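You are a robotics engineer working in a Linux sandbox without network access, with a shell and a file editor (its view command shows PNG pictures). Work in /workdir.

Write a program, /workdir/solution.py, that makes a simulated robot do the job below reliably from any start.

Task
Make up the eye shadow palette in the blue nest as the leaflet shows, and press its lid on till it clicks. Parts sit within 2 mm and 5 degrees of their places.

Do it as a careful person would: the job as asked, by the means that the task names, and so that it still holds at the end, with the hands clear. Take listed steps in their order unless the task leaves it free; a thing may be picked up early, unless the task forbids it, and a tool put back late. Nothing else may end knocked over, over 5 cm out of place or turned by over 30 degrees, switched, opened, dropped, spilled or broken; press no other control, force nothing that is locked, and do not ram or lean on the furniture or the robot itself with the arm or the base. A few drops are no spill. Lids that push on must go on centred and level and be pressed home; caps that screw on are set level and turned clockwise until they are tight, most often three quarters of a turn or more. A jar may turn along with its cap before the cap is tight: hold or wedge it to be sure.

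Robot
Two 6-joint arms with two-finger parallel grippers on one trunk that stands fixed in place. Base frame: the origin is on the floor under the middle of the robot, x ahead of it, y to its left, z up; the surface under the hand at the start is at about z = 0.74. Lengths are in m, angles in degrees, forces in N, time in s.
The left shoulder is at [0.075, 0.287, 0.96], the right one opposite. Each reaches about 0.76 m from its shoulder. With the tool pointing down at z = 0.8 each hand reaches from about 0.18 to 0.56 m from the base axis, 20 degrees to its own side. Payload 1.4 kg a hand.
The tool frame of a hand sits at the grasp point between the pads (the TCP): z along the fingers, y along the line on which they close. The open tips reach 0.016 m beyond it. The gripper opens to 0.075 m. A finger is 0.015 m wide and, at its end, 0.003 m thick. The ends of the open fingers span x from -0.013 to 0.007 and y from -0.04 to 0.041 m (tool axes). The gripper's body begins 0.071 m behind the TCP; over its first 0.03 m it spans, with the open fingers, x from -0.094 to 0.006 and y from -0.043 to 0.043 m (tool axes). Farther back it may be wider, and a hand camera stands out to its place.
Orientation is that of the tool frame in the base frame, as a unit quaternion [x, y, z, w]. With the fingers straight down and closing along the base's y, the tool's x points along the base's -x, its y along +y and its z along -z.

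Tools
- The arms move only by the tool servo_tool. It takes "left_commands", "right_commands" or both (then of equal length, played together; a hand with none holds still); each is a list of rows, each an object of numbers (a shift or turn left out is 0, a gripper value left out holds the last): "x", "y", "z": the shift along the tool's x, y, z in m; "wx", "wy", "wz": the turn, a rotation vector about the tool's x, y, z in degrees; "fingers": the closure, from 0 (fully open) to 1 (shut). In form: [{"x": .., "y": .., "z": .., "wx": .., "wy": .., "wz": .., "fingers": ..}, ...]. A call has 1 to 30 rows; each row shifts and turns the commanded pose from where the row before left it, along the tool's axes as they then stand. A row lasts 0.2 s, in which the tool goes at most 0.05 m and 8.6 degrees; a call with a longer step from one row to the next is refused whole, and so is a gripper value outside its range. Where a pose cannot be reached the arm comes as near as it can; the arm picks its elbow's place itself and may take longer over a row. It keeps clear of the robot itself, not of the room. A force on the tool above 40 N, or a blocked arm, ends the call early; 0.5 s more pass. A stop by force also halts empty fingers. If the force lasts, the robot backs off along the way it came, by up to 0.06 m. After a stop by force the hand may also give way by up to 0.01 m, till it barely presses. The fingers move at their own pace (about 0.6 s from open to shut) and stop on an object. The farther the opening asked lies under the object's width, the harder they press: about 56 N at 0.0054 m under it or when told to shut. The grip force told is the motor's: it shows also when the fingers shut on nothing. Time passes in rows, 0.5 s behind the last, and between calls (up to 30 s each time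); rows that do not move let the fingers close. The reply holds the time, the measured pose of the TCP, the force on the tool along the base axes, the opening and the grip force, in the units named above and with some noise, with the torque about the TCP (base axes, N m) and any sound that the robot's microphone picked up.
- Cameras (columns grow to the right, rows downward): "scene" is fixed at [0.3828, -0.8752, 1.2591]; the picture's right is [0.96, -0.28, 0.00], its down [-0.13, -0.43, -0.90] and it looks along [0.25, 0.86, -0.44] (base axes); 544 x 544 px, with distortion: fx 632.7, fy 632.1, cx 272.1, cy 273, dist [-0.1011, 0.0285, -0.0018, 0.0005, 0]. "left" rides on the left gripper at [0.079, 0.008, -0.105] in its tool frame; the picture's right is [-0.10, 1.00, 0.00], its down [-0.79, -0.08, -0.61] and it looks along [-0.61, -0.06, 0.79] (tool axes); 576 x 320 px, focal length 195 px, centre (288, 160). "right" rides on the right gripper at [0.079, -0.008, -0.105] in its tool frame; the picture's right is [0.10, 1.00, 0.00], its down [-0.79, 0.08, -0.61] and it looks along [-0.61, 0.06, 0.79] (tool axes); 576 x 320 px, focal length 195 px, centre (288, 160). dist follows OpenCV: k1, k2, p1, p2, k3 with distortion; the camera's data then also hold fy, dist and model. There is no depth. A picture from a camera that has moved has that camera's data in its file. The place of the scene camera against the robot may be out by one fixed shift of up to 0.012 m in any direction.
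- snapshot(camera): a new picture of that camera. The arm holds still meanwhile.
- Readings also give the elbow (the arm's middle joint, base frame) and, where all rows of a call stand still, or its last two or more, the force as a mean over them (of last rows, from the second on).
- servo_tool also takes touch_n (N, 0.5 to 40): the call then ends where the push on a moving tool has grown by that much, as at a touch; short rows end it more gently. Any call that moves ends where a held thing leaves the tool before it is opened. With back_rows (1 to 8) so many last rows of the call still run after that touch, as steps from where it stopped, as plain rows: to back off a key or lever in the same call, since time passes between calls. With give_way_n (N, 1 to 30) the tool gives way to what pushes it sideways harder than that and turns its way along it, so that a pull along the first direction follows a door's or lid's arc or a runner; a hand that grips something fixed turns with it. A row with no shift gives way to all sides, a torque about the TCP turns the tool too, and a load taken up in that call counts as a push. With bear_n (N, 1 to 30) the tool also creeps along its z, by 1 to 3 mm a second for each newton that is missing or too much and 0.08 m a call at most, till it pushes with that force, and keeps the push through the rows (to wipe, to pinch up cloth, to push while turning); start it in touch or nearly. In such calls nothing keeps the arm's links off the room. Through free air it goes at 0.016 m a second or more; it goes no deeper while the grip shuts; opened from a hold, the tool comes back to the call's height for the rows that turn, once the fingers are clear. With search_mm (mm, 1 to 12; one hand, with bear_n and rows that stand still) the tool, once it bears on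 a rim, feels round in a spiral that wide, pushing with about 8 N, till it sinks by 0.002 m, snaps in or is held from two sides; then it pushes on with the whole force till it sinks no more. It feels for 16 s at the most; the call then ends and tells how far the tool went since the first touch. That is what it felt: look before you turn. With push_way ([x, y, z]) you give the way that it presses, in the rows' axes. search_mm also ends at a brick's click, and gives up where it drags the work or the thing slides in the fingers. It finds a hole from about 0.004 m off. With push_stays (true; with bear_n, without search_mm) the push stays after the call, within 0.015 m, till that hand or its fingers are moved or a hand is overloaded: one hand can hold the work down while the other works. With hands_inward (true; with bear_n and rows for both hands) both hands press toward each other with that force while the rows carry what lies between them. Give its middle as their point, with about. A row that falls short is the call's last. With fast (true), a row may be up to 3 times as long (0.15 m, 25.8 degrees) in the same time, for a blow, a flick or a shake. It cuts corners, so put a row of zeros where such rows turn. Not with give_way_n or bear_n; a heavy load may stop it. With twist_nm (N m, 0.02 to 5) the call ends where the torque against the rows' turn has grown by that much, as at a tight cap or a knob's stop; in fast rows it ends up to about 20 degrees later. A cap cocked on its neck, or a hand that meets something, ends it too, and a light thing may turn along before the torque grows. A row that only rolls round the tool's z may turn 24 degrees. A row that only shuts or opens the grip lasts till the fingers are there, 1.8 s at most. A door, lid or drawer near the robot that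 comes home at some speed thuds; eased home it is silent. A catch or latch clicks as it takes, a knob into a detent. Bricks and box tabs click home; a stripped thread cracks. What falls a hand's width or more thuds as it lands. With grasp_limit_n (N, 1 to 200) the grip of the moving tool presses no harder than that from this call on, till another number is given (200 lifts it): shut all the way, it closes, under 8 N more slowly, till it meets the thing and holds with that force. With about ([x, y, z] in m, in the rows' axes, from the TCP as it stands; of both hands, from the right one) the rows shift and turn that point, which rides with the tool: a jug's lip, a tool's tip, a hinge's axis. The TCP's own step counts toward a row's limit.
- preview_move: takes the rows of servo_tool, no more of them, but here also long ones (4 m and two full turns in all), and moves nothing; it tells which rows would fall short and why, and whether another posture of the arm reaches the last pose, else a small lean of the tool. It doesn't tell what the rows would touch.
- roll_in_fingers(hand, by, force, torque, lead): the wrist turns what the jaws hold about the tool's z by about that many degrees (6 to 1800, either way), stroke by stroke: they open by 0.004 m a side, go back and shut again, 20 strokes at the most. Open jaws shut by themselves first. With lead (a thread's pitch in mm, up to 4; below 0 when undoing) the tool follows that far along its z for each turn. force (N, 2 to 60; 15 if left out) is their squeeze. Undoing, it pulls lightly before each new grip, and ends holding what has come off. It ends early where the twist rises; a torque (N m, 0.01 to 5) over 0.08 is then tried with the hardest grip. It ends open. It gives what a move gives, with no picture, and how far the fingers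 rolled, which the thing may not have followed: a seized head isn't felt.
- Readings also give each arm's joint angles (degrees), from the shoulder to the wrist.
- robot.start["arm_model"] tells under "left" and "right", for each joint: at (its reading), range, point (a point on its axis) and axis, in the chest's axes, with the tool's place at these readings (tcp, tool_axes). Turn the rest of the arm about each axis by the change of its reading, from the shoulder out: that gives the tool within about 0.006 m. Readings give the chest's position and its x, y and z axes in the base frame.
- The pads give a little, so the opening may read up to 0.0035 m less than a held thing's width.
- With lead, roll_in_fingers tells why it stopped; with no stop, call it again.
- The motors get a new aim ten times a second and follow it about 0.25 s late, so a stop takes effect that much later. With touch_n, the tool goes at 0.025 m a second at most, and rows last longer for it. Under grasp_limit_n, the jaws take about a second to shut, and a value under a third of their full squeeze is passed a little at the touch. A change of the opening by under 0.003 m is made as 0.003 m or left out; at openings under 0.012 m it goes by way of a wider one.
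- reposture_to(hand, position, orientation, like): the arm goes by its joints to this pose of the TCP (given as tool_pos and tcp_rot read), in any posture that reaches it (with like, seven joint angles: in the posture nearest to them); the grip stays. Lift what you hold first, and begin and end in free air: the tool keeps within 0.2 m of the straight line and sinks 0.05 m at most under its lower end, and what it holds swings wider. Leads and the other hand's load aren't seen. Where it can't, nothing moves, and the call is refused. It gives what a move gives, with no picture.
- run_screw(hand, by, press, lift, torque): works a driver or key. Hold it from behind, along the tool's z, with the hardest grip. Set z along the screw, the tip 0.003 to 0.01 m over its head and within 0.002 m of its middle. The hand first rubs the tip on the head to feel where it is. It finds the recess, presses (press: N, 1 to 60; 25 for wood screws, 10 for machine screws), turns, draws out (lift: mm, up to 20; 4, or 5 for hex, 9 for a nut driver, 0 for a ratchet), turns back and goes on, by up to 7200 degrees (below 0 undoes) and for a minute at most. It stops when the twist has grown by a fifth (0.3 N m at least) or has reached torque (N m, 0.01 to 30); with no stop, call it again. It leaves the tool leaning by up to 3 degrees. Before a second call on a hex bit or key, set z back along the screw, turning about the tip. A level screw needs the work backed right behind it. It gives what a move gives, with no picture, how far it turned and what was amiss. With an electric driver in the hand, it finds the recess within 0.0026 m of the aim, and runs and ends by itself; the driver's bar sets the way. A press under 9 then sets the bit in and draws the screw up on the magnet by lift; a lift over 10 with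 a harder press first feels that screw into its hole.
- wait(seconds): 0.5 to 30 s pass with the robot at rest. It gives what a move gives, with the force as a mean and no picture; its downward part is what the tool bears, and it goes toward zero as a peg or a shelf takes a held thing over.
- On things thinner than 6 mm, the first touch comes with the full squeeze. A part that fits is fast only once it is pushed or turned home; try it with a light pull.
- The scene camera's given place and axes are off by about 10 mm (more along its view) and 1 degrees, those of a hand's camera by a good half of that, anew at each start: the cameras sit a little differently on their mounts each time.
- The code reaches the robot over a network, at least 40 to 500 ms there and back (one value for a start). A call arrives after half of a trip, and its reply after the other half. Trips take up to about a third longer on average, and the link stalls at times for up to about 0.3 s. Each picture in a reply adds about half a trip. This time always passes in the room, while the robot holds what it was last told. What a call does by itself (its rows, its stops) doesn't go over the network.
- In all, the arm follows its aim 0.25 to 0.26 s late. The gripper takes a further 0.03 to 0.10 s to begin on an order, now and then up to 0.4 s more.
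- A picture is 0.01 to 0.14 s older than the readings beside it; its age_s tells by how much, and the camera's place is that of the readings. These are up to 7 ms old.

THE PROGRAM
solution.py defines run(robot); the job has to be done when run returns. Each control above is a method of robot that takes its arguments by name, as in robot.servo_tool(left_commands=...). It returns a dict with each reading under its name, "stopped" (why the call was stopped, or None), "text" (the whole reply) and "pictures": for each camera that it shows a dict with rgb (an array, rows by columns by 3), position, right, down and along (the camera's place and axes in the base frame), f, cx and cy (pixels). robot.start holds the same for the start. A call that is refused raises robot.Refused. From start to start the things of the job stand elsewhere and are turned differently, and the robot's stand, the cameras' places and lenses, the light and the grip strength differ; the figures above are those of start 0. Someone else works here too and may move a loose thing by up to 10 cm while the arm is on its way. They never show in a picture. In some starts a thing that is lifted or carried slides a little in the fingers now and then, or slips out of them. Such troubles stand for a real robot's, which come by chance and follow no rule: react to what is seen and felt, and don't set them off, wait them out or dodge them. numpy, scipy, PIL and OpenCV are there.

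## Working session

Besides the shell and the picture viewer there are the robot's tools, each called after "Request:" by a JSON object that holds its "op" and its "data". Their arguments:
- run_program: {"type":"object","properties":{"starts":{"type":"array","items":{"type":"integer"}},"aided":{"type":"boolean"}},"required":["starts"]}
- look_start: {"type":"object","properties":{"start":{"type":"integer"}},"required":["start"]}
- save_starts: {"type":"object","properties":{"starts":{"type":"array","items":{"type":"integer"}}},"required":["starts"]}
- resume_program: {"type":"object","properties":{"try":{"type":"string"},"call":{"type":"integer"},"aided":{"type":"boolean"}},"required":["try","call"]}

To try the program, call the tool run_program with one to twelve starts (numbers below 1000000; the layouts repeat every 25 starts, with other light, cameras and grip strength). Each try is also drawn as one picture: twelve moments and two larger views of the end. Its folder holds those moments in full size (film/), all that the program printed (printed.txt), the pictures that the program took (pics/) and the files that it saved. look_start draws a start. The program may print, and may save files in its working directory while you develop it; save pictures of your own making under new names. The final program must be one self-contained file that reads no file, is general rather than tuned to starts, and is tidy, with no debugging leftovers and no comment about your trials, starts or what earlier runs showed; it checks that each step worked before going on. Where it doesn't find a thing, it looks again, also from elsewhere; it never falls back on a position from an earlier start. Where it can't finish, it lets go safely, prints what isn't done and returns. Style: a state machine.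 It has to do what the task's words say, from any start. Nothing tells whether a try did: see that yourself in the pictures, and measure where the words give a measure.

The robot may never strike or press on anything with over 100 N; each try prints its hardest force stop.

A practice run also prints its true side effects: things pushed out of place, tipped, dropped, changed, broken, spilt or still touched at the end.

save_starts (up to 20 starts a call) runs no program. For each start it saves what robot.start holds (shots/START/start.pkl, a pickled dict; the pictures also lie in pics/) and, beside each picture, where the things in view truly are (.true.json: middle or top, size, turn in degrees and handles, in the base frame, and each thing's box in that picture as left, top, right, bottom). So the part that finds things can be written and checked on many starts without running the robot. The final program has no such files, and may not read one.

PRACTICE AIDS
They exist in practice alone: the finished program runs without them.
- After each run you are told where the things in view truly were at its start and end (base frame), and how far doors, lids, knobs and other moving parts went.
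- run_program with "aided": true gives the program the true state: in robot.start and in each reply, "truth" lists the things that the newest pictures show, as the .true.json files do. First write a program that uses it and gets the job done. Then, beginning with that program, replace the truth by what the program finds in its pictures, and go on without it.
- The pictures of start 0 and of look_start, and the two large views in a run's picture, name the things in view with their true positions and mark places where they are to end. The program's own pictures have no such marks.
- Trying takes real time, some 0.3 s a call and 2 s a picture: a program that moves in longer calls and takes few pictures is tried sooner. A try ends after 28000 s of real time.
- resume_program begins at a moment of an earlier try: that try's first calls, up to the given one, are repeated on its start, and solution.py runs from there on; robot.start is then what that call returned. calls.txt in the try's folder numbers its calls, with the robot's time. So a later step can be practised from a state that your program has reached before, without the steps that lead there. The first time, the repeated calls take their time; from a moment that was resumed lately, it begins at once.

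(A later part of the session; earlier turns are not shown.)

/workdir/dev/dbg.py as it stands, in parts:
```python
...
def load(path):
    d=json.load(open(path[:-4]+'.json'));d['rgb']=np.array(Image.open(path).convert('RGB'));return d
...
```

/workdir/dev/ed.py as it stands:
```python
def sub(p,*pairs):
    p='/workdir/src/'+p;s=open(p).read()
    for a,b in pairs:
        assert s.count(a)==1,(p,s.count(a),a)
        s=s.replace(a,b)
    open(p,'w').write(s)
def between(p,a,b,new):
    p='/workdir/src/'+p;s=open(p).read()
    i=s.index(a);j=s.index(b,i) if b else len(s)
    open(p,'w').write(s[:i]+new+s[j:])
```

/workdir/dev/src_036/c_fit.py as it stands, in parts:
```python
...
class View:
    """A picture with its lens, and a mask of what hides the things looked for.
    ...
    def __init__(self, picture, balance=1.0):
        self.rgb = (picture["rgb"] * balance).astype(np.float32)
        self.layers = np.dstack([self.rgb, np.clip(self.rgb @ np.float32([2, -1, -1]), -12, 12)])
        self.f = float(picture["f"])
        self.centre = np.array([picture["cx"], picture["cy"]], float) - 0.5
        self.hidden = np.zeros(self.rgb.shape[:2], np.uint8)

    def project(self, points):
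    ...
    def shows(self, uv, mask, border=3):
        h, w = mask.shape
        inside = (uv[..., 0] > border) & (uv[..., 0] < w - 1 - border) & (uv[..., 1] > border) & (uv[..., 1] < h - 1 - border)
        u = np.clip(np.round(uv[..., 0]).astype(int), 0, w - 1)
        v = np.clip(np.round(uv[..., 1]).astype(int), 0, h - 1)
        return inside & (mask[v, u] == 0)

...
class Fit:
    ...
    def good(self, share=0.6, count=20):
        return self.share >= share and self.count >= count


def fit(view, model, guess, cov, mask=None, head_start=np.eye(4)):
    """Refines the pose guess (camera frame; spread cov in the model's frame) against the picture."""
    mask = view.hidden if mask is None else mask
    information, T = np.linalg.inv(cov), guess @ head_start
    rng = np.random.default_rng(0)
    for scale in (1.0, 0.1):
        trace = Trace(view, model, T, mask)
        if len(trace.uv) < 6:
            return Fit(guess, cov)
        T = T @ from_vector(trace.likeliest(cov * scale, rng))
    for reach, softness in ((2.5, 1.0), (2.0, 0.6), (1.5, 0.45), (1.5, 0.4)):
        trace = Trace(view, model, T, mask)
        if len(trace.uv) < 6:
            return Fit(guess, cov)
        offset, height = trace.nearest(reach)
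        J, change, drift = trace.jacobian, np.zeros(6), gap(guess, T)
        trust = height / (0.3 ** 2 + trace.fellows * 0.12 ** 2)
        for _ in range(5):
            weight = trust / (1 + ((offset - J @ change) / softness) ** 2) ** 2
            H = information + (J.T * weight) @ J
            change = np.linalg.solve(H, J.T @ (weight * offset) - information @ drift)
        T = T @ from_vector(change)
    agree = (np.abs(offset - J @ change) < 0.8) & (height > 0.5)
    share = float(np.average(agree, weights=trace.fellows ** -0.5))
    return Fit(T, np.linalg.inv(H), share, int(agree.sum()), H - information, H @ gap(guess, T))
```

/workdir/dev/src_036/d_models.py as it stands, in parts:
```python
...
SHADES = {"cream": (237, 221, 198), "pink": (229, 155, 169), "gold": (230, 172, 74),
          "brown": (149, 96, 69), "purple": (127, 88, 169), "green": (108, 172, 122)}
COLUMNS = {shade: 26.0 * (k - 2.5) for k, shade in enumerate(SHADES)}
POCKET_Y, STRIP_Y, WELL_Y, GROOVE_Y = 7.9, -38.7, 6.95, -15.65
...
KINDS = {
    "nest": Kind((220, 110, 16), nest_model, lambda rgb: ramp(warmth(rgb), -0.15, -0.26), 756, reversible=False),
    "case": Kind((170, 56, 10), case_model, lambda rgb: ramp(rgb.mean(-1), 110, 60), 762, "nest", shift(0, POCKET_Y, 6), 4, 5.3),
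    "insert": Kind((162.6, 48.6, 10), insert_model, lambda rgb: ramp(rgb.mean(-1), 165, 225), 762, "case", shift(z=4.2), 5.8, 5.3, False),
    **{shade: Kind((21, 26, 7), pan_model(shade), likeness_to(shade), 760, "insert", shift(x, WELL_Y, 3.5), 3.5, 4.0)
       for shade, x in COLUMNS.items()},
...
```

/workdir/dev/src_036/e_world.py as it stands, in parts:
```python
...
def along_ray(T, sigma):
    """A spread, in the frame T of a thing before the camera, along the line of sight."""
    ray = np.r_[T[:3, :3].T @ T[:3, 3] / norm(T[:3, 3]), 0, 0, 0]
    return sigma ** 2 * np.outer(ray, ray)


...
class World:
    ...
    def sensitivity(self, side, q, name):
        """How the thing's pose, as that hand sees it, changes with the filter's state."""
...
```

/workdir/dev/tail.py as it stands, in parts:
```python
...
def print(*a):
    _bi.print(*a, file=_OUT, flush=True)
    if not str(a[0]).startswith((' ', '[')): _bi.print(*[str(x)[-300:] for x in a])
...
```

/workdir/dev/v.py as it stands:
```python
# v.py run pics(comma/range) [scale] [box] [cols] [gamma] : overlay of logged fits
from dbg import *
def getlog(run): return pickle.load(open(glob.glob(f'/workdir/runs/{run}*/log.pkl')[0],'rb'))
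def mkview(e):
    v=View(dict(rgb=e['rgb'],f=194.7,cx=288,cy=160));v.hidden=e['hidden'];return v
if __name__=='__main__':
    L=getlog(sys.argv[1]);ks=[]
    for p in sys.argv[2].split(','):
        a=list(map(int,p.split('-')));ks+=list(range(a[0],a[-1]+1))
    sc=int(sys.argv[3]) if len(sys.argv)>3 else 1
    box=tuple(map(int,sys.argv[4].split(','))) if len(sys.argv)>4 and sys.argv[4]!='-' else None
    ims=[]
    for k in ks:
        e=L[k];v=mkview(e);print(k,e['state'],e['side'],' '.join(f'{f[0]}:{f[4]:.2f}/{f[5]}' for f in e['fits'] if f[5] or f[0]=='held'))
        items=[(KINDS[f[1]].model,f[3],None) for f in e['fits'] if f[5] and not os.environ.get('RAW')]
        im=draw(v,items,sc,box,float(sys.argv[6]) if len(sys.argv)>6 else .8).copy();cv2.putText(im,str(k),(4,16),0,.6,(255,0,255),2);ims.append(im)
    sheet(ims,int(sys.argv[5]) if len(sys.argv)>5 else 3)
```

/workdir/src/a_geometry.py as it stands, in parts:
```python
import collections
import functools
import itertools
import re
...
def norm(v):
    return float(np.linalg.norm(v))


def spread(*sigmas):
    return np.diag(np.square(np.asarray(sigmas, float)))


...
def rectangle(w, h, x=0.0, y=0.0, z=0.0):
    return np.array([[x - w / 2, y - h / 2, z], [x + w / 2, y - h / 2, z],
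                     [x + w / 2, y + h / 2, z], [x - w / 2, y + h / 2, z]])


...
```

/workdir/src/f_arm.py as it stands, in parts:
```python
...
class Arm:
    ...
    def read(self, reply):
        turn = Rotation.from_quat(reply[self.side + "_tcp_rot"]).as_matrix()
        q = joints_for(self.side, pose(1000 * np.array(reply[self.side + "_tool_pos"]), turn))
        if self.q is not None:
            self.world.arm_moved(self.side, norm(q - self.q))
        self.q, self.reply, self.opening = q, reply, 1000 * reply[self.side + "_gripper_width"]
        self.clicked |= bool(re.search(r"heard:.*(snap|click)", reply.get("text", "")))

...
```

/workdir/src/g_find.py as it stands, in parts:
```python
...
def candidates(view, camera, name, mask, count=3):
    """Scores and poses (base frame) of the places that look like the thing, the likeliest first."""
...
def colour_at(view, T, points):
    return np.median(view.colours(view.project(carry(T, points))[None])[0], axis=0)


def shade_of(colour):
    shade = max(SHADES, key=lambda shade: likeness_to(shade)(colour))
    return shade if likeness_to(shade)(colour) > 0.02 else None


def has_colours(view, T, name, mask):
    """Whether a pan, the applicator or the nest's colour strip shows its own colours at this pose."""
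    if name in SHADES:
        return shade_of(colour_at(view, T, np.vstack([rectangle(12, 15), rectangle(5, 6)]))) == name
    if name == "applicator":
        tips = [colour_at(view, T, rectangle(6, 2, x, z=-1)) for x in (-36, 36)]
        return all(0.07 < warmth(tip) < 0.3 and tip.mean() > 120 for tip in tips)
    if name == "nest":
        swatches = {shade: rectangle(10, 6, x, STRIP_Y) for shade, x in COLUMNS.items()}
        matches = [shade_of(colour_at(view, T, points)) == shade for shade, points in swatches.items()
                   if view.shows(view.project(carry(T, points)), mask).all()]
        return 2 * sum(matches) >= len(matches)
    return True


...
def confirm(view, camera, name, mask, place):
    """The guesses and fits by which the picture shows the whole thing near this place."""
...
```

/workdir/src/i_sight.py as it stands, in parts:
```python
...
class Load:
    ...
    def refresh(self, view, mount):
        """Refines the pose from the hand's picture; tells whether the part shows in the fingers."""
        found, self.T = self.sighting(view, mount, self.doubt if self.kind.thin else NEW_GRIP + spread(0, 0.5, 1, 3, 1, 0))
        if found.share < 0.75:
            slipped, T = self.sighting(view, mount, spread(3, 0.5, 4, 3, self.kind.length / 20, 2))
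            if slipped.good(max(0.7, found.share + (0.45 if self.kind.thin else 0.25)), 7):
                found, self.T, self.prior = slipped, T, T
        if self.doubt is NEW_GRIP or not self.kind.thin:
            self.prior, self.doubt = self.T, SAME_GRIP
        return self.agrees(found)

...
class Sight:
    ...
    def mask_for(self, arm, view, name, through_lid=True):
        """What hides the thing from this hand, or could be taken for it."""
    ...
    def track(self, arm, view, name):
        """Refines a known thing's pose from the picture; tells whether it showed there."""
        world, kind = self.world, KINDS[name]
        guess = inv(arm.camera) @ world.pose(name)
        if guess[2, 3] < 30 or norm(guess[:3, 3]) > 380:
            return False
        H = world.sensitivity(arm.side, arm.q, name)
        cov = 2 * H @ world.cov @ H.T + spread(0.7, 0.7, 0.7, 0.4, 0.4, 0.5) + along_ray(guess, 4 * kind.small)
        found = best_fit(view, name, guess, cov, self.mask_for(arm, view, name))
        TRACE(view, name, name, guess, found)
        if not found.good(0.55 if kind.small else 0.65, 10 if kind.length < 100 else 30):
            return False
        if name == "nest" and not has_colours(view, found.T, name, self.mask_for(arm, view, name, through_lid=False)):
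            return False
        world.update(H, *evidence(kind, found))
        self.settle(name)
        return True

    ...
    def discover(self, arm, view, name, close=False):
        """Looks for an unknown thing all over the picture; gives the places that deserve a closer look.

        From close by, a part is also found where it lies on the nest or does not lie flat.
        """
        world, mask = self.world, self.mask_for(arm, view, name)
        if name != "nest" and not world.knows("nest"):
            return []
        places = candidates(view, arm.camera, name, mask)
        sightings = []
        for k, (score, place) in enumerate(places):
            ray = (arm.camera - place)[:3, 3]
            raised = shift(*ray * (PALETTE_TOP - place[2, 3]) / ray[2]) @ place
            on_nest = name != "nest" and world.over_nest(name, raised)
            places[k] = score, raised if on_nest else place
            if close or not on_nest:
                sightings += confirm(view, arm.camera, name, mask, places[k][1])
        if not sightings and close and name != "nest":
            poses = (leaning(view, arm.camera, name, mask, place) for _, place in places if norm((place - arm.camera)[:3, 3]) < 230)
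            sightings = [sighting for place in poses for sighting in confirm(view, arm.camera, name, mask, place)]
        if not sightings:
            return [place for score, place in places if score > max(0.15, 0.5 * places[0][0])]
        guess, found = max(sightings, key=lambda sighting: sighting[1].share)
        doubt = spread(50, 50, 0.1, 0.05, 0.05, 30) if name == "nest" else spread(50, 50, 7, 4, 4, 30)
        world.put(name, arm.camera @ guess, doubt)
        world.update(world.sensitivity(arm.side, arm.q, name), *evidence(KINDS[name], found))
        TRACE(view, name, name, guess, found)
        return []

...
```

View /tmp/a.png

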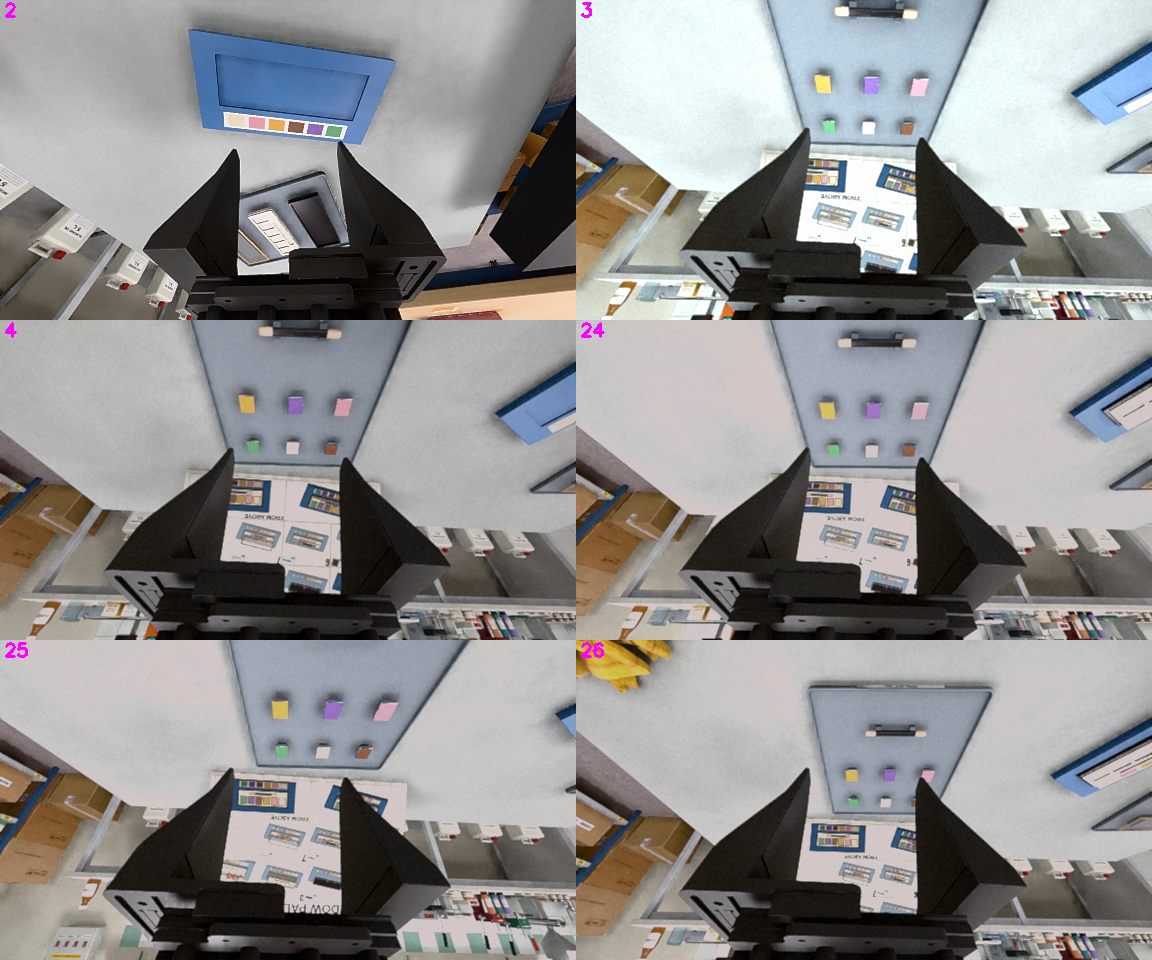

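```bash
cd /workdir/dev; ls ../runs/038_start33/pics | head -8; cat > t40.py <<'E'
from dbg import *
fs=sorted(glob.glob('/workdir/runs/038_start33/pics/*right.png'))
print(fs[:6])
for f in fs[1:2]:
    im=np.array(Image.open(f).convert('RGB')).astype(int)
    for n,(x,y) in dict(cream=(292,127),pink=(343,87),gold=(247,84),purple=(295,85),green=(253,127),brown=(331,128),table=(100,60),table2=(450,80),tray=(290,55),tip=(264,11),tip2=(334,13)).items():
        print(n,im[y-2:y+3,x-2:x+3].reshape(-1,3).mean(0))
    print(im[118:137,292])
E
python t40.py; python - <<'E'
import glob,numpy as np
from PIL import Image
for s in range(30):
    o=[]
    for side in ('left','right'):
        f=glob.glob(f'/workdir/shots/{s}/pics/*{side}.png')
        im=np.array(Image.open(f[0]).convert('RGB')).astype(float)[:120].reshape(-1,3)
        w=(im[:,0]-im[:,2])/(im[:,0]+im[:,2]+20);p=im[(abs(w)<.15)]
        p=p[p.sum(1)>=np.median(p.sum(1))];o.append(np.median(p,0).astype(int))
    print(s,*o)
E
```

```text
000_left.json
000_left.png
000_right.json
000_right.png
000_scene.json
000_scene.png
004_left.json
004_left.png
['/workdir/runs/038_start33/pics/000_right.png', '/workdir/runs/038_start33/pics/012_right.png', '/workdir/runs/038_start33/pics/013_right.png', '/workdir/runs/038_start33/pics/016_right.png', '/workdir/runs/038_start33/pics/081_right.png', '/workdir/runs/038_start33/pics/083_right.png']
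cream [253.92 254.16 254.08]
pink [254.48 212.72 231.88]
gold [253.8  239.08 115.08]
purple [184.12 143.48 254.04]
green [136.76 234.56 165.56]
brown [172.48 116.72  81.08]
table [242.8  254.52 254.08]
table2 [233.24 248.12 248.56]
tray [187.96 208.8  226.12]
tip [253.84 253.8  238.12]
tip2 [253.96 248.96 221.4 ]
[[110 124 133]
 [ 90 102 111]
 [ 78  90  98]
 [123 135 138]
 [225 233 233]
 [255 255 255]
 [254 255 254]
 [251 251 253]
 [252 253 254]
 [252 255 252]
 [255 255 254]
 [255 255 255]
 [254 255 255]
 [252 250 253]
 [253 253 254]
 [255 255 255]
 [206 219 223]
 [181 199 210]
 [180 204 218]]
0 [177 175 170] [156 157 155]
1 [208 204 197] [162 160 154]
2 [191 192 189] [206 206 200]
3 [189 178 167] [191 189 181]
4 [226 225 223] [214 206 217]
5 [239 234 223] [118 116 109]
6 [252 247 238] [193 193 187]
7 [222 220 211] [184 193 194]
8 [183 183 183] [185 185 182]
9 [191 198 193] [168 171 168]
10 [203 205 204] [188 187 178]
11 [202 206 206] [181 180 177]
12 [171 165 161] [148 168 170]
13 [199 197 193] [218 221 217]
14 [216 214 209] [192 195 194]
15 [207 201 197] [185 182 175]
16 [179 184 180] [149 151 147]
17 [186 188 183] [185 179 168]
18 [214 211 202] [199 182 168]
19 [226 228 220] [189 186 177]
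20 [211 208 210] [183 190 187]
21 [227 220 212] [189 192 189]
22 [184 186 179] [175 171 162]
23 [219 214 206] [197 198 193]
24 [174 174 168] [180 176 168]
25 [204 204 199] [181 184 181]
26 [178 180 178] [181 185 186]
27 [197 225 235] [187 187 180]
28 [175 177 172] [187 188 180]
29 [220 211 197] [167 168 163]
```

Request:
{"op": "save_starts", "data": {"starts": [1001,1002,1003,1004,1005,1006,1007,1008,1009,1010,1011,1012,1013,1014,1015,1016,1017,1018,1019,33]}}

```text
start 1001: the simulator could not run this start; take another
start 1002: the simulator could not run this start; take another
start 1003: the simulator could not run this start; take another
start 1004: the simulator could not run this start; take another
start 1005: the simulator could not run this start; take another
start 1006: the simulator could not run this start; take another
start 1007: the simulator could not run this start; take another
start 1008: the simulator could not run this start; take another
start 1009: the simulator could not run this start; take another
start 1010: the simulator could not run this start; take another
start 1011: the simulator could not run this start; take another
start 1012: the simulator could not run this start; take another
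start 1013: the simulator could not run this start; take another
start 1014: the simulator could not run this start; take another
start 1015: the simulator could not run this start; take another
start 1016: the simulator could not run this start; take another
start 1017: the simulator could not run this start; take another
start 1018: the simulator could not run this start; take another
start 1019: the simulator could not run this start; take another
start 33: the simulator could not run this start; take another
```

Request:
{"op": "save_starts", "data": {"starts": [33,36]}}

```text
shots/33: start.pkl, pics/000_scene.true.json, pics/000_right.true.json, pics/000_left.true.json
shots/36: start.pkl, pics/000_scene.true.json, pics/000_right.true.json, pics/000_left.true.json
```

```bash
cd /workdir; df -h . /tmp | cat; du -sh runs shots; ls shots | tr '\n' ' '; free -m; ps aux --sort=-%mem | head -5 | cut -c1-160
```

```text
Filesystem      Size  Used Avail Use% Mounted on
/dev/vda        252G  9.8G   72G  12% /
/dev/vda        252G  9.8G   72G  12% /
8.0G	runs
93M	shots
0 1 10 11 12 13 14 15 16 17 18 19 2 20 21 22 23 24 25 26 27 28 29 3 33 36 4 5 6 7 8 9                total        used        free      shared  buff/cache   available
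Mem:            3984         385        3631          13         185        3599
Swap:              0           0           0
USER       PID %CPU %MEM    VSZ   RSS TTY      STAT START   TIME COMMAND
root         1  0.3  0.3  68108 15224 ?        S<Ll Dec30   1:53 /process_api --firecracker-init --addr 0.0.0.0:2024 --max-ws-buffer-size 32768 --block-local-co
agent      451  0.0  0.1   6164  5224 ?        Ss   Dec30   0:00 bash /dev/fd/3
agent     8881  0.0  0.1   7112  4236 ?        R    07:25   0:00 ps aux --sort=-%mem
```

```bash
cd /workdir/dev; cat > t41.py <<'E'
from dbg import *
from v import getlog,mkview
for run in sorted(glob.glob('/workdir/runs/03[678]_*')):
    L=pickle.load(open(run+'/log.pkl','rb'))
    pics=sorted(f for f in glob.glob(run+'/pics/*.png') if 'scene' not in f and not os.path.basename(f).startswith('000'))
    bal={}
    if len(pics)==len(L):
        for f,e in list(zip(pics,L))[::-1]:
            if e['side'] not in bal:
                raw=np.array(Image.open(f).convert('RGB')).astype(float);m=(raw.max(-1)<200)&(raw.min(-1)>60)
                bal[e['side']]=(195*raw[m].sum(0)/(e['rgb'][m]+.5).sum(0)).round().astype(int)
    o={}
    for e in L:
        for f in e['fits']:
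            if f[1]=='cream' and f[5]>6 and f[4]>.5:
                st=e['state'].split()[0]+('H' if f[0]=='held' else '')
                o.setdefault(st,[]).append(colour_at(mkview(e),f[3],np.vstack([rectangle(8,8),rectangle(3,3)])))
    print(run[-11:],bal.get('left'),bal.get('right'),' '.join(f'{k}{np.median(v,0).round().astype(int)}' for k,v in o.items() if k in('search','approach','bringH','inspect')))
E
python t41.py
```

```text
036_start10 [223 225 223] [208 207 198] search[234 216 194] approach[171 153 126] bringH[111  98  79] inspect[225 204 175]
036_start11 [192 196 196] [182 180 177] search[160 145 117] approach[178 159 131] bringH[115 102  84]
036_start13 [178 176 170] [252 254 251] search[197 196 170] approach[186 169 143] bringH[91 81 63] inspect[196 195 177]
036_start15 [186 181 177] [187 184 176] search[255 241 212] approach[223 203 172] bringH[162 144 119] inspect[255 235 208]
036_start16 [172 177 172] [161 163 158] search[241 221 195] approach[241 221 194] bringH[130 114  90] inspect[243 224 196]
036_start17 [185 187 182] [213 206 194] search[232 218 195] approach[227 211 187] bringH[104  93  77] inspect[204 183 156]
036_start18 [185 183 174] [192 175 163] search[237 226 196] approach[220 198 166] bringH[128 113  89] inspect[249 230 201]
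036_start20 [214 211 213] [211 220 217] search[219 203 181] approach[202 185 158] bringH[168 152 129] inspect[216 198 177]
036_start21 [207 201 193] [183 185 183] search[245 226 200] approach[240 234 204] bringH[166 149 124] inspect[255 236 204]
036_start22 [215 217 208] [199 193 183] search[241 233 208] approach[187 169 142] bringH[136 122 101] inspect[249 238 213]
036_start23 [200 194 187] [207 209 204] search[229 215 195] approach[231 213 190] bringH[186 169 147] inspect[234 212 185]
/036_start3 [179 169 158] [205 203 196] search[243 223 198] approach[235 217 192] bringH[205 187 163] inspect[231 214 191]
037_start11 [192 196 196] [186 185 181] search[232 212 184] approach[220 200 168] bringH[118 105  87] inspect[255 233 201]
037_start16 [173 177 172] [161 163 158] search[250 231 208] inspect[254 232 201] approach[200 181 157]
037_start18 [184 182 174] [191 175 162] search[234 215 188] approach[221 200 169] bringH[145 129 104] inspect[250 231 202]
037_start20 [215 211 213] [211 220 217] search[217 201 180] approach[181 163 139] bringH[154 139 116] inspect[218 201 180]
038_start25 [188 189 184] [208 212 209] search[229 211 187] approach[164 147 122] bringH[160 145 123] inspect[236 218 191]
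038_start26 [178 181 178] [189 194 194] search[229 207 179] approach[210 191 162] bringH[105  93  75] inspect[218 196 167]
038_start27 [192 219 227] [201 200 193] search[232 212 187] approach[193 174 147] bringH[130 116  95] inspect[224 204 179]
038_start29 [205 197 183] [194 196 191] search[220 200 171] approach[129 113  91] bringH[153 137 116] inspect[218 202 180]
038_start30 [233 229 224] [202 205 203] search[241 222 197] approach[179 161 136] bringH[144 129 109] inspect[222 206 184]
038_start31 [176 178 179] [167 166 167] search[255 239 209] approach[178 160 133] bringH[124 111  93] inspect[255 235 203]
038_start33 [188 192 189] [234 249 249] 
038_start34 [203 202 194] [205 206 193] search[212 196 173] approach[167 150 123] bringH[109  96  76] inspect[227 210 183]
038_start41 [175 175 171] [201 209 205] search[242 225 199] approach[219 202 176] bringH[182 167 145] inspect[223 205 181]
038_start49 [192 193 193] [191 197 201] search[230 214 191] approach[204 185 157] bringH[150 135 112] inspect[210 187 160]
```

Request:
{"op": "save_starts", "data": {"starts": [50,51,52,53,54,55,56,57,58,59,60,61,62,63,64,65,66,67,68,69]}}

```text
shots/50: start.pkl, pics/000_scene.true.json, pics/000_right.true.json, pics/000_left.true.json
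shots/51: start.pkl, pics/000_scene.true.json, pics/000_right.true.json, pics/000_left.true.json
shots/52: start.pkl, pics/000_scene.true.json, pics/000_right.true.json, pics/000_left.true.json
shots/53: start.pkl, pics/000_scene.true.json, pics/000_right.true.json, pics/000_left.true.json
shots/54: start.pkl, pics/000_scene.true.json, pics/000_right.true.json, pics/000_left.true.json
shots/55: start.pkl, pics/000_scene.true.json, pics/000_right.true.json, pics/000_left.true.json
shots/56: start.pkl, pics/000_scene.true.json, pics/000_right.true.json, pics/000_left.true.json
shots/57: start.pkl, pics/000_scene.true.json, pics/000_right.true.json, pics/000_left.true.json
shots/58: start.pkl, pics/000_scene.true.json, pics/000_right.true.json, pics/000_left.true.json
shots/59: start.pkl, pics/000_scene.true.json, pics/000_right.true.json, pics/000_left.true.json
shots/60: start.pkl, pics/000_scene.true.json, pics/000_right.true.json, pics/000_left.true.json
shots/61: start.pkl, pics/000_scene.true.json, pics/000_right.true.json, pics/000_left.true.json
shots/62: start.pkl, pics/000_scene.true.json, pics/000_right.true.json, pics/000_left.true.json
shots/63: start.pkl, pics/000_scene.true.json, pics/000_right.true.json, pics/000_left.true.json
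shots/64: start.pkl, pics/000_scene.true.json, pics/000_right.true.json, pics/000_left.true.json
shots/65: start.pkl, pics/000_scene.true.json, pics/000_right.true.json, pics/000_left.true.json
shots/66: start.pkl, pics/000_scene.true.json, pics/000_right.true.json, pics/000_left.true.json
shots/67: start.pkl, pics/000_scene.true.json, pics/000_right.true.json, pics/000_left.true.json
shots/68: start.pkl, pics/000_scene.true.json, pics/000_right.true.json, pics/000_left.true.json
shots/69: start.pkl, pics/000_scene.true.json, pics/000_right.true.json, pics/000_left.true.json
```

```bash
cd /workdir/dev; cat > t42.py <<'E'
from dbg import *
from v import getlog,mkview
o={}
for run in sorted(glob.glob('/workdir/runs/038_*')):
    if run.endswith('33'): continue
    L=pickle.load(open(run+'/log.pkl','rb'))
    for e in L:
        if not e['state'].startswith('search'): continue
        for f in e['fits']:
            if f[1]=='applicator' and f[5]>30 and f[4]>.8 and f[0]!='held':
                for x in (-36,36): o.setdefault('sponge',[]).append(colour_at(mkview(e),f[3],rectangle(6,2,x,z=-1)))
            if f[1] in SHADES and f[5]>14 and f[4]>.8 and f[0]!='held': o.setdefault(f[1],[]).append(colour_at(mkview(e),f[3],rectangle(8,8)))
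            if f[1]=='lid' and f[5]>30 and f[4]>.8 and f[0]!='held': o.setdefault(f[1],[]).append(colour_at(mkview(e),f[3],rectangle(100,52.3)))
for k,v in o.items(): v=np.array(v);print(k,len(v),np.median(v,0),(v/v.mean(1,keepdims=True)).std(0)*v.mean(),v.mean(1).std())
E
python t42.py; python - <<'E'
import glob,numpy as np,cv2
from PIL import Image
for s in [33,36]+list(range(50,70)):
    o=[]
    for side in ('left','right'):
        f=glob.glob(f'/workdir/shots/{s}/pics/*{side}.png')
        im=np.array(Image.open(f[0]).convert('RGB')).astype(float)[:120].reshape(-1,3)
        w=(im[:,0]-im[:,2])/(im[:,0]+im[:,2]+20);p=im[(abs(w)<.15)]
        p=p[p.sum(1)>=np.median(p.sum(1))];o.append(np.median(p,0).astype(int))
    print(s,*o,end=' | ')
E
```

```text
lid 14 [144.11 120.47  84.89] [ 9.83  2.37 11.62] 9.45857
cream 10 [229.85 211.63 186.53] [2.49 0.6  2.42] 11.570361
gold 20 [227.81 172.21  82.03] [4.81 2.51 6.52] 6.758145
sponge 34 [229.65 194.46 173.32] [2.45 1.2  1.79] 10.683784
pink 23 [231.76 157.06 171.54] [4.45 2.56 1.95] 10.310393
purple 22 [143.15 105.08 187.08] [0.38 1.06 1.12] 8.05327
brown 9 [132.49  80.26  51.26] [4.87 0.4  5.14] 10.806707
green 12 [106.35 171.72 119.98] [0.94 1.16 0.73] 8.699974
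33 [199 203 200] [234 249 250] | 36 [216 214 211] [212 212 206] | 50 [202 200 193] [167 162 154] | 51 [189 191 188] [186 189 185] | 52 [225 225 223] [158 163 163] | 53 [207 210 207] [210 211 208] | 54 [209 209 202] [220 219 211] | 55 [204 216 208] [189 188 183] | 56 [198 198 193] [187 187 184] | 57 [194 192 190] [192 194 190] | 58 [223 230 233] [204 203 198] | 59 [186 189 188] [163 164 161] | 60 [204 196 185] [164 161 155] | 61 [194 190 182] [186 184 180] | 62 [183 181 173] [174 172 163] | 63 [172 174 168] [195 198 194] | 64 [236 229 218] [193 190 181] | 65 [191 195 201] [185 189 187] | 66 [215 214 209] [198 199 198] | 67 [193 198 194] [193 189 181] | 68 [215 210 204] [169 166 161] | 69 [222 218 206] [203 203 193] | 
```

```bash
cd /workdir; cp -r src dev/src_038; python - <<'E'
exec(open('/workdir/dev/ed.py').read())
sub('a_geometry.py',("import collections\n","import collections\nimport copy\n"))
sub('c_fit.py',
("""        self.rgb = (picture["rgb"] * balance).astype(np.float32)
        self.layers = np.dstack([self.rgb, np.clip(self.rgb @ np.float32([2, -1, -1]), -12, 12)])
        self.f = float(picture["f"])
        self.centre = np.array([picture["cx"], picture["cy"]], float) - 0.5
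        self.hidden = np.zeros(self.rgb.shape[:2], np.uint8)
""","""        self.paint(picture["rgb"] * balance)
        self.burnt = picture["rgb"] > 249
        self.f = float(picture["f"])
        self.centre = np.array([picture["cx"], picture["cy"]], float) - 0.5
        self.hidden = np.zeros(self.rgb.shape[:2], np.uint8)

    def paint(self, rgb):
        self.rgb = rgb.astype(np.float32)
        self.layers = np.dstack([self.rgb, np.clip(self.rgb @ np.float32([2, -1, -1]), -12, 12)])

    def expecting(self, colour):
        \"\"\"The view with its overexposed channels filled in, wherever the others agree with this colour.\"\"\"
        if colour is None:
            return self
        view, rgb, glare = copy.copy(self), self.rgb.copy(), self.burnt.any(-1)
        seen, burnt, colour = rgb[glare], self.burnt[glare], np.array(colour, float)
        clear = colour * ~burnt
        level = np.where(burnt.all(1), (seen / colour).max(1), (seen * clear).sum(1) / np.maximum((clear ** 2).sum(1), 1))
        excess = seen - level[:, None] * colour
        agrees = (level < 1.2) & (np.where(burnt, excess, np.abs(excess)).max(1) < 0.25 * norm(colour - colour.mean()))
        rgb[glare] = seen + agrees[:, None] * burnt * np.maximum(-excess, 0)
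        view.paint(rgb)
        return view
"""))
sub('d_models.py',
("COLUMNS = {","COLOURS = {**SHADES, \"applicator\": (230, 194, 173)}\nCOLUMNS = {"))
sub('g_find.py',
("shade_of(colour_at(view, T, points)) == shade for","shade_of(colour_at(view.expecting(SHADES[shade]), T, points)) == shade for"))
sub('i_sight.py',
("""        \"\"\"Refines the pose from the hand's picture; tells whether the part shows in the fingers.\"\"\"
""","""        \"\"\"Refines the pose from the hand's picture; tells whether the part shows in the fingers.\"\"\"
        view = view.expecting(COLOURS.get(self.name))
"""),
("""        H = world.sensitivity(arm.side, arm.q, name)
        cov = 2 *""","""        view, H = view.expecting(COLOURS.get(name)), world.sensitivity(arm.side, arm.q, name)
        cov = 2 *"""),
("""        world, mask = self.world, self.mask_for(arm, view, name)
        if name""","""        world, view, mask = self.world, view.expecting(COLOURS.get(name)), self.mask_for(arm, view, name)
        if name"""))
E
cd dev; cat > t43.py <<'E'
# overexposure replay: t43.py runs table_level
from dbg import *
def over(e,table,cast=(1,1,1)):
    g=np.array(cast)*table/195;raw=np.clip(e['rgb']*g+np.random.default_rng(0).normal(0,1,e['rgb'].shape),0,255).astype('u1')
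    v=View(dict(rgb=raw,f=194.7,cx=288,cy=160),195/np.minimum(195*g,252));v.hidden=e['hidden'];return v
if __name__=='__main__':
  table=float(sys.argv[2]);res=collections.defaultdict(list)
  for run in sys.argv[1].split(','):
    L=pickle.load(open(glob.glob(f'/workdir/runs/{run}/log.pkl')[0],'rb'))
    for e in L:
        st=e['state'].split();v=over(e,table,(.97,1,1));v0=over(e,195)
        for name,kind,guess,T,share,count,cov in e['fits']:
            K=KINDS[kind]
            if share<.75 or count<10 or (st[1]!=kind and kind!='nest' and st[0]!='search'): continue
            if kind=='nest' and np.random.rand()<.7: continue
            c=spread(1.5,1.5,1.5,1,1,1.5)+along_ray(T,4*K.small)
            if name=='held': c=spread(1,1,1,1,1,1)+along_ray(T,4*K.small)
            f0=fit(v0,K.model,T,c)
            if f0.share<.7: continue
            row=[]
            for w in (v,v.expecting(COLOURS.get(kind))):
                f=fit(w,K.model,T,c);d=(f.T-f0.T)[:3,3];r=T[:3,3]/norm(T[:3,3])
                ok=f.good(.45 if name=='held' else .55 if K.small else .65,7 if name=='held' else 10)
                if st[0]=='search':
                    P=e['cam']@T
                    ok=any(norm((p-P)[:2,3])<14 and list(confirm(w,e['cam'],kind,w.hidden,p)) for s,p in candidates(w,e['cam'],kind,w.hidden))
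                    if w is v: ok0=any(norm((p-P)[:2,3])<14 and list(confirm(v0,e['cam'],kind,w.hidden,p)) for s,p in candidates(v0,e['cam'],kind,w.hidden))
                    if not ok0: row=None;break
                if kind=='nest': ok=ok and has_colours(w,f.T,kind,w.hidden)
                row+=[ok,f.share,d@r,norm(d-r*(d@r))]
            if row: res[kind,'held' if name=='held' else 'find' if st[0]=='search' else 'insp' if st[0]=='inspect' else 'track'].append(row)
  for k in sorted(res):
    a=np.array(res[k],float);m=a.mean(0)
    if m[0]<1 or m[4]<1 or abs(m[2])>.7 or abs(m[6])>.7 or m[7]>.3: print(f'{k[0]:10s} {k[1]:6s} n={len(a):3d} plain ok {m[0]:.2f} sh {m[1]:.2f} ray {m[2]:5.1f} lat {m[3]:.1f} | fill ok {m[4]:.2f} sh {m[5]:.2f} ray {m[6]:5.1f} lat {m[7]:.1f}')
E
time python t43.py 038_start25,038_start27,038_start49,038_start26 270
```

```text
applicator find   n=  7 plain ok 0.14 sh 0.83 ray  -0.2 lat 0.7 | fill ok 0.86 sh 0.94 ray  -0.1 lat 0.3
applicator insp   n=  7 plain ok 1.00 sh 0.86 ray   0.2 lat 0.3 | fill ok 0.43 sh 0.65 ray  -0.2 lat 0.4
applicator track  n= 16 plain ok 0.88 sh 0.75 ray  -0.5 lat 0.4 | fill ok 1.00 sh 0.88 ray   0.0 lat 0.2
brown      held   n= 22 plain ok 1.00 sh 0.96 ray  -0.7 lat 0.1 | fill ok 1.00 sh 0.96 ray  -0.7 lat 0.1
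brown      insp   n=  4 plain ok 1.00 sh 0.98 ray  -2.7 lat 0.2 | fill ok 1.00 sh 0.98 ray  -2.7 lat 0.2
cream      find   n=  5 plain ok 0.00 sh 0.74 ray  -3.1 lat 1.1 | fill ok 0.80 sh 0.94 ray   0.1 lat 1.0
cream      insp   n=  4 plain ok 1.00 sh 0.70 ray  -6.5 lat 0.3 | fill ok 1.00 sh 0.76 ray  -1.4 lat 0.2
cream      track  n= 21 plain ok 1.00 sh 1.00 ray  -3.5 lat 0.1 | fill ok 1.00 sh 0.98 ray  -0.3 lat 0.1
gold       find   n=  9 plain ok 0.78 sh 0.83 ray  -3.0 lat 0.6 | fill ok 0.67 sh 0.84 ray   1.9 lat 0.9
gold       insp   n=  4 plain ok 1.00 sh 0.98 ray  -2.2 lat 0.2 | fill ok 1.00 sh 1.00 ray  -0.6 lat 0.1
gold       track  n= 22 plain ok 1.00 sh 1.00 ray  -1.7 lat 0.1 | fill ok 1.00 sh 0.97 ray   0.9 lat 0.1
insert     find   n=  8 plain ok 0.25 sh 0.58 ray  -0.6 lat 0.5 | fill ok 0.25 sh 0.58 ray  -0.6 lat 0.5
insert     track  n= 19 plain ok 0.84 sh 0.79 ray  -0.5 lat 0.1 | fill ok 0.84 sh 0.79 ray  -0.5 lat 0.1
lid        find   n=  6 plain ok 1.00 sh 0.84 ray   0.3 lat 0.3 | fill ok 1.00 sh 0.84 ray   0.3 lat 0.3
lid        insp   n=  4 plain ok 1.00 sh 0.86 ray   0.5 lat 0.3 | fill ok 1.00 sh 0.86 ray   0.5 lat 0.3
lid        track  n= 28 plain ok 0.93 sh 0.77 ray   0.0 lat 0.3 | fill ok 0.93 sh 0.77 ray   0.0 lat 0.3
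nest       insp   n= 15 plain ok 0.80 sh 0.80 ray  -0.0 lat 0.2 | fill ok 0.80 sh 0.80 ray  -0.0 lat 0.2
nest       track  n= 78 plain ok 0.73 sh 0.74 ray   0.1 lat 0.2 | fill ok 0.73 sh 0.74 ray   0.1 lat 0.2
pink       find   n=  8 plain ok 0.00 sh 0.67 ray   0.0 lat 1.8 | fill ok 0.75 sh 0.89 ray   0.8 lat 0.6
pink       insp   n=  4 plain ok 1.00 sh 0.97 ray  -3.7 lat 0.3 | fill ok 1.00 sh 0.88 ray  -0.6 lat 0.1
pink       track  n= 20 plain ok 1.00 sh 0.98 ray  -3.2 lat 0.1 | fill ok 1.00 sh 0.97 ray   1.2 lat 0.2
real	2m34.603s
user	3m48.134s
sys	0m0.950s
```

```bash
cd /workdir; python - <<'E'
exec(open('/workdir/dev/ed.py').read())
sub('c_fit.py',
("""        clear = colour * ~burnt
        level = np.where(burnt.all(1), (seen / colour).max(1), (seen * clear).sum(1) / np.maximum((clear ** 2).sum(1), 1))
        excess = seen - level[:, None] * colour
        agrees = (level < 1.2) & (np.where(burnt, excess, np.abs(excess)).max(1) < 0.25 * norm(colour - colour.mean()))
""","""        clear = colour * ~burnt
        level = np.where(burnt.all(1), 1.02, (seen * clear).sum(1) / np.maximum((clear ** 2).sum(1), 1))
        excess = seen - level[:, None] * colour
        agrees = (level < 1.3) & (np.where(burnt, excess, np.abs(excess)).max(1) < 0.2 * norm(colour - colour.mean()))
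"""),
("""    share = float(np.average(agree, weights=trace.fellows ** -0.5))
""","""    in_glare = ~agree & view.shows(trace.uv, ~view.burnt.all(-1))
    share = float(np.average(agree, weights=trace.fellows ** -0.5 * np.where(in_glare, 0.2, 1)))
"""))
E
cd dev; sed -i 's/res\[kind,\(.*\)\].append(row)/res[kind,\1].append(row+[f0.share,f0.good(.65,10) and has_colours(v0,f0.T,kind,v0.hidden)])/; s/lat {m\[7\]:.1f}/lat {m[7]:.1f} | base {m[8]:.2f} {m[9]:.2f}/' t43.py;  time python t43.py 038_start25,038_start27,038_start49,038_start26 270
```

```text
applicator find   n=  7 plain ok 0.14 sh 0.84 ray  -0.2 lat 0.7 | fill ok 0.57 sh 0.92 ray  -0.2 lat 0.4 | base 0.98 1.00
applicator insp   n=  7 plain ok 1.00 sh 0.88 ray   0.2 lat 0.3 | fill ok 0.86 sh 0.83 ray  -0.2 lat 0.6 | base 0.86 1.00
applicator track  n= 16 plain ok 0.94 sh 0.76 ray  -0.5 lat 0.4 | fill ok 1.00 sh 0.87 ray  -0.3 lat 0.3 | base 0.85 1.00
brown      held   n= 22 plain ok 1.00 sh 0.96 ray  -0.7 lat 0.1 | fill ok 1.00 sh 0.96 ray  -0.7 lat 0.1 | base 0.97 0.55
brown      insp   n=  4 plain ok 1.00 sh 0.98 ray  -2.7 lat 0.2 | fill ok 1.00 sh 0.98 ray  -2.7 lat 0.2 | base 1.00 1.00
cream      find   n=  5 plain ok 0.00 sh 0.84 ray  -3.1 lat 1.1 | fill ok 0.80 sh 0.96 ray   0.2 lat 1.0 | base 1.00 1.00
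cream      insp   n=  4 plain ok 1.00 sh 0.76 ray  -6.5 lat 0.3 | fill ok 1.00 sh 0.82 ray  -1.4 lat 0.2 | base 0.98 1.00
cream      track  n= 21 plain ok 1.00 sh 1.00 ray  -3.5 lat 0.1 | fill ok 1.00 sh 0.99 ray  -0.3 lat 0.1 | base 1.00 1.00
gold       find   n=  9 plain ok 0.78 sh 0.83 ray  -3.0 lat 0.6 | fill ok 0.67 sh 0.83 ray   2.4 lat 1.0 | base 1.00 1.00
gold       insp   n=  4 plain ok 1.00 sh 0.98 ray  -2.2 lat 0.2 | fill ok 1.00 sh 1.00 ray  -0.6 lat 0.1 | base 1.00 1.00
gold       track  n= 22 plain ok 1.00 sh 1.00 ray  -1.7 lat 0.1 | fill ok 1.00 sh 0.99 ray   1.4 lat 0.1 | base 1.00 1.00
insert     find   n=  8 plain ok 0.62 sh 0.81 ray  -0.6 lat 0.5 | fill ok 0.62 sh 0.81 ray  -0.6 lat 0.5 | base 0.97 1.00
lid        find   n=  6 plain ok 1.00 sh 0.84 ray   0.3 lat 0.3 | fill ok 1.00 sh 0.84 ray   0.3 lat 0.3 | base 0.88 1.00
lid        insp   n=  4 plain ok 1.00 sh 0.89 ray   0.5 lat 0.3 | fill ok 1.00 sh 0.89 ray   0.5 lat 0.3 | base 0.96 1.00
lid        track  n= 28 plain ok 0.96 sh 0.80 ray   0.0 lat 0.3 | fill ok 0.96 sh 0.80 ray   0.0 lat 0.3 | base 0.86 1.00
nest       find   n=  2 plain ok 1.00 sh 0.91 ray  -0.3 lat 0.4 | fill ok 1.00 sh 0.91 ray  -0.3 lat 0.4 | base 0.97 1.00
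pink       find   n=  8 plain ok 0.00 sh 0.70 ray   0.0 lat 1.8 | fill ok 0.88 sh 0.95 ray   0.1 lat 0.5 | base 1.00 1.00
pink       insp   n=  4 plain ok 1.00 sh 0.97 ray  -3.7 lat 0.3 | fill ok 1.00 sh 0.90 ray  -1.5 lat 0.2 | base 1.00 1.00
pink       track  n= 20 plain ok 1.00 sh 0.98 ray  -3.2 lat 0.1 | fill ok 1.00 sh 0.98 ray   0.9 lat 0.2 | base 1.00 1.00
purple     find   n=  9 plain ok 1.00 sh 0.99 ray  -0.3 lat 0.2 | fill ok 1.00 sh 1.00 ray   1.8 lat 0.1 | base 1.00 1.00
real	2m17.648s
user	3m22.430s
sys	0m0.943s
```

```bash
cd /workdir; grep -n "in_glare\|1.02" src/c_fit.py; cd dev; cat > t44.py <<'E'
from t43 import *
table=float(sys.argv[2])
for run in sys.argv[1].split(','):
    L=pickle.load(open(glob.glob(f'/workdir/runs/{run}/log.pkl')[0],'rb'))
    for k,e in enumerate(L):
        if not e['state'].startswith('search'): continue
        v=over(e,table,(.97,1,1))
        for name,kind,guess,T,share,count,cov in e['fits']:
            if share<.85 or count<14 or kind in('nest','case','brown','green','purple','lid'): continue
            w=v.expecting(COLOURS.get(kind));P=e['cam']@T;K=KINDS[kind]
            c=[(s,p) for s,p in candidates(w,e['cam'],kind,w.hidden)]
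            near=[(s,p) for s,p in c if norm((p-P)[:2,3])<14]
            if near and list(confirm(w,e['cam'],kind,w.hidden,near[0][1])): continue
            f=fit(w,K.model,T,spread(1.5,1.5,1.5,1,1,1.5)+along_ray(T,4*K.small))
            print(run[-7:],k,kind,round(norm(T[:3,3])),'scores',[round(s,2) for s,p in c],'own',[round(s,2) for s,p in near],'fit',round(f.share,2),f.count,has_colours(w,f.T,kind,w.hidden),colour_at(w,T,rectangle(8,8)))
E
python t44.py 038_start25,038_start27,038_start49,038_start26,038_start29,038_start31 270
```

```text
28:        level = np.where(burnt.all(1), 1.02, (seen * clear).sum(1) / np.maximum((clear ** 2).sum(1), 1))
182:    in_glare = ~agree & view.shows(trace.uv, ~view.burnt.all(-1))
183:    share = float(np.average(agree, weights=trace.fellows ** -0.5 * np.where(in_glare, 0.2, 1)))
start25 5 cream 354 scores [0.89, 0.84, 0.33] own [] fit 0.63 19 True [238.49 222.38 199.24]
start25 5 gold 313 scores [0.71, 0.31] own [0.71] fit 0.86 13 True [229.84 170.4   77.39]
start25 11 insert 249 scores [0.44, 0.35, 0.34] own [0.44] fit 0.92 208 True [197.32 197.32 197.32]
start25 31 pink 327 scores [0.6, 0.16] own [0.6] fit 0.89 13 True [280.66 189.97 207.13]
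start25 31 gold 297 scores [0.34] own [0.34] fit 0.5 8 True [287.99 215.37  92.66]
start25 31 applicator 274 scores [0.34, 0.19, 0.1] own [0.34] fit 0.84 41 False [76.6  80.61 88.45]
start25 32 pink 148 scores [0.31] own [0.31] fit 1.0 34 True [224.53 151.55 166.09]
start27 40 gold 303 scores [0.63] own [0.63] fit 0.86 13 True [247.08 182.52  85.36]
start27 119 insert 373 scores [0.33, 0.31, 0.29] own [] fit 0.92 105 True [167.84 152.83  66.99]
start27 119 cream 326 scores [0.81, 0.61, 0.59] own [0.81] fit 0.78 28 True [239.79 223.6  200.33]
start49 6 applicator 427 scores [0.4, 0.21] own [] fit 0.68 35 False [ 90.64  95.35 103.29]
start49 7 insert 321 scores [0.44, 0.31, 0.28] own [0.44] fit 0.63 50 True [197.32 197.32 197.32]
start49 122 insert 375 scores [0.28, 0.26, 0.24] own [] fit 0.95 129 True [167.06 147.31 107.05]
start26 3 insert 311 scores [0.38, 0.35, 0.34] own [0.38] fit 0.57 55 True [197.32 197.32 197.32]
start26 7 applicator 315 scores [0.46] own [0.46] fit 0.91 29 False [78.   83.85 92.49]
start26 10 insert 309 scores [0.47, 0.33, 0.32] own [0.47] fit 0.63 59 True [197.32 197.32 197.32]
start26 29 applicator 270 scores [0.14] own [0.14] fit 0.99 49 False [74.74 78.76 85.83]
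start26 30 pink 165 scores [0.55] own [0.55] fit 1.0 44 True [221.24 149.31 163.67]
start29 7 insert 302 scores [0.48, 0.32, 0.29] own [0.48] fit 0.63 61 True [197.32 197.32 197.32]
start29 11 insert 298 scores [0.49, 0.37, 0.29] own [0.49] fit 0.63 63 True [197.32 197.32 197.32]
start29 12 insert 207 scores [0.31, 0.31, 0.3] own [0.31] fit 0.85 124 True [197.32 197.32 197.32]
start29 31 insert 337 scores [0.29, 0.28, 0.27] own [] fit 0.92 69 True [197.32 184.87 195.28]
start31 10 insert 314 scores [0.39, 0.31, 0.28] own [0.39] fit 0.62 55 True [197.32 197.32 197.32]
start31 15 insert 330 scores [0.45, 0.34, 0.32] own [0.45] fit 0.62 51 True [197.32 197.32 197.32]
start31 16 insert 257 scores [0.4, 0.29, 0.29] own [0.4] fit 0.82 105 True [197.32 197.32 197.32]
start31 54 insert 357 scores [0.31, 0.31, 0.26] own [0.31] fit 0.93 166 True [197.32 197.32 196.66]
start31 54 applicator 266 scores [0.43, 0.14] own [0.43] fit 0.98 53 False [74.43 77.41 85.17]
start31 55 pink 181 scores [0.35] own [0.35] fit 1.0 24 True [237.49 158.83 176.94]
```

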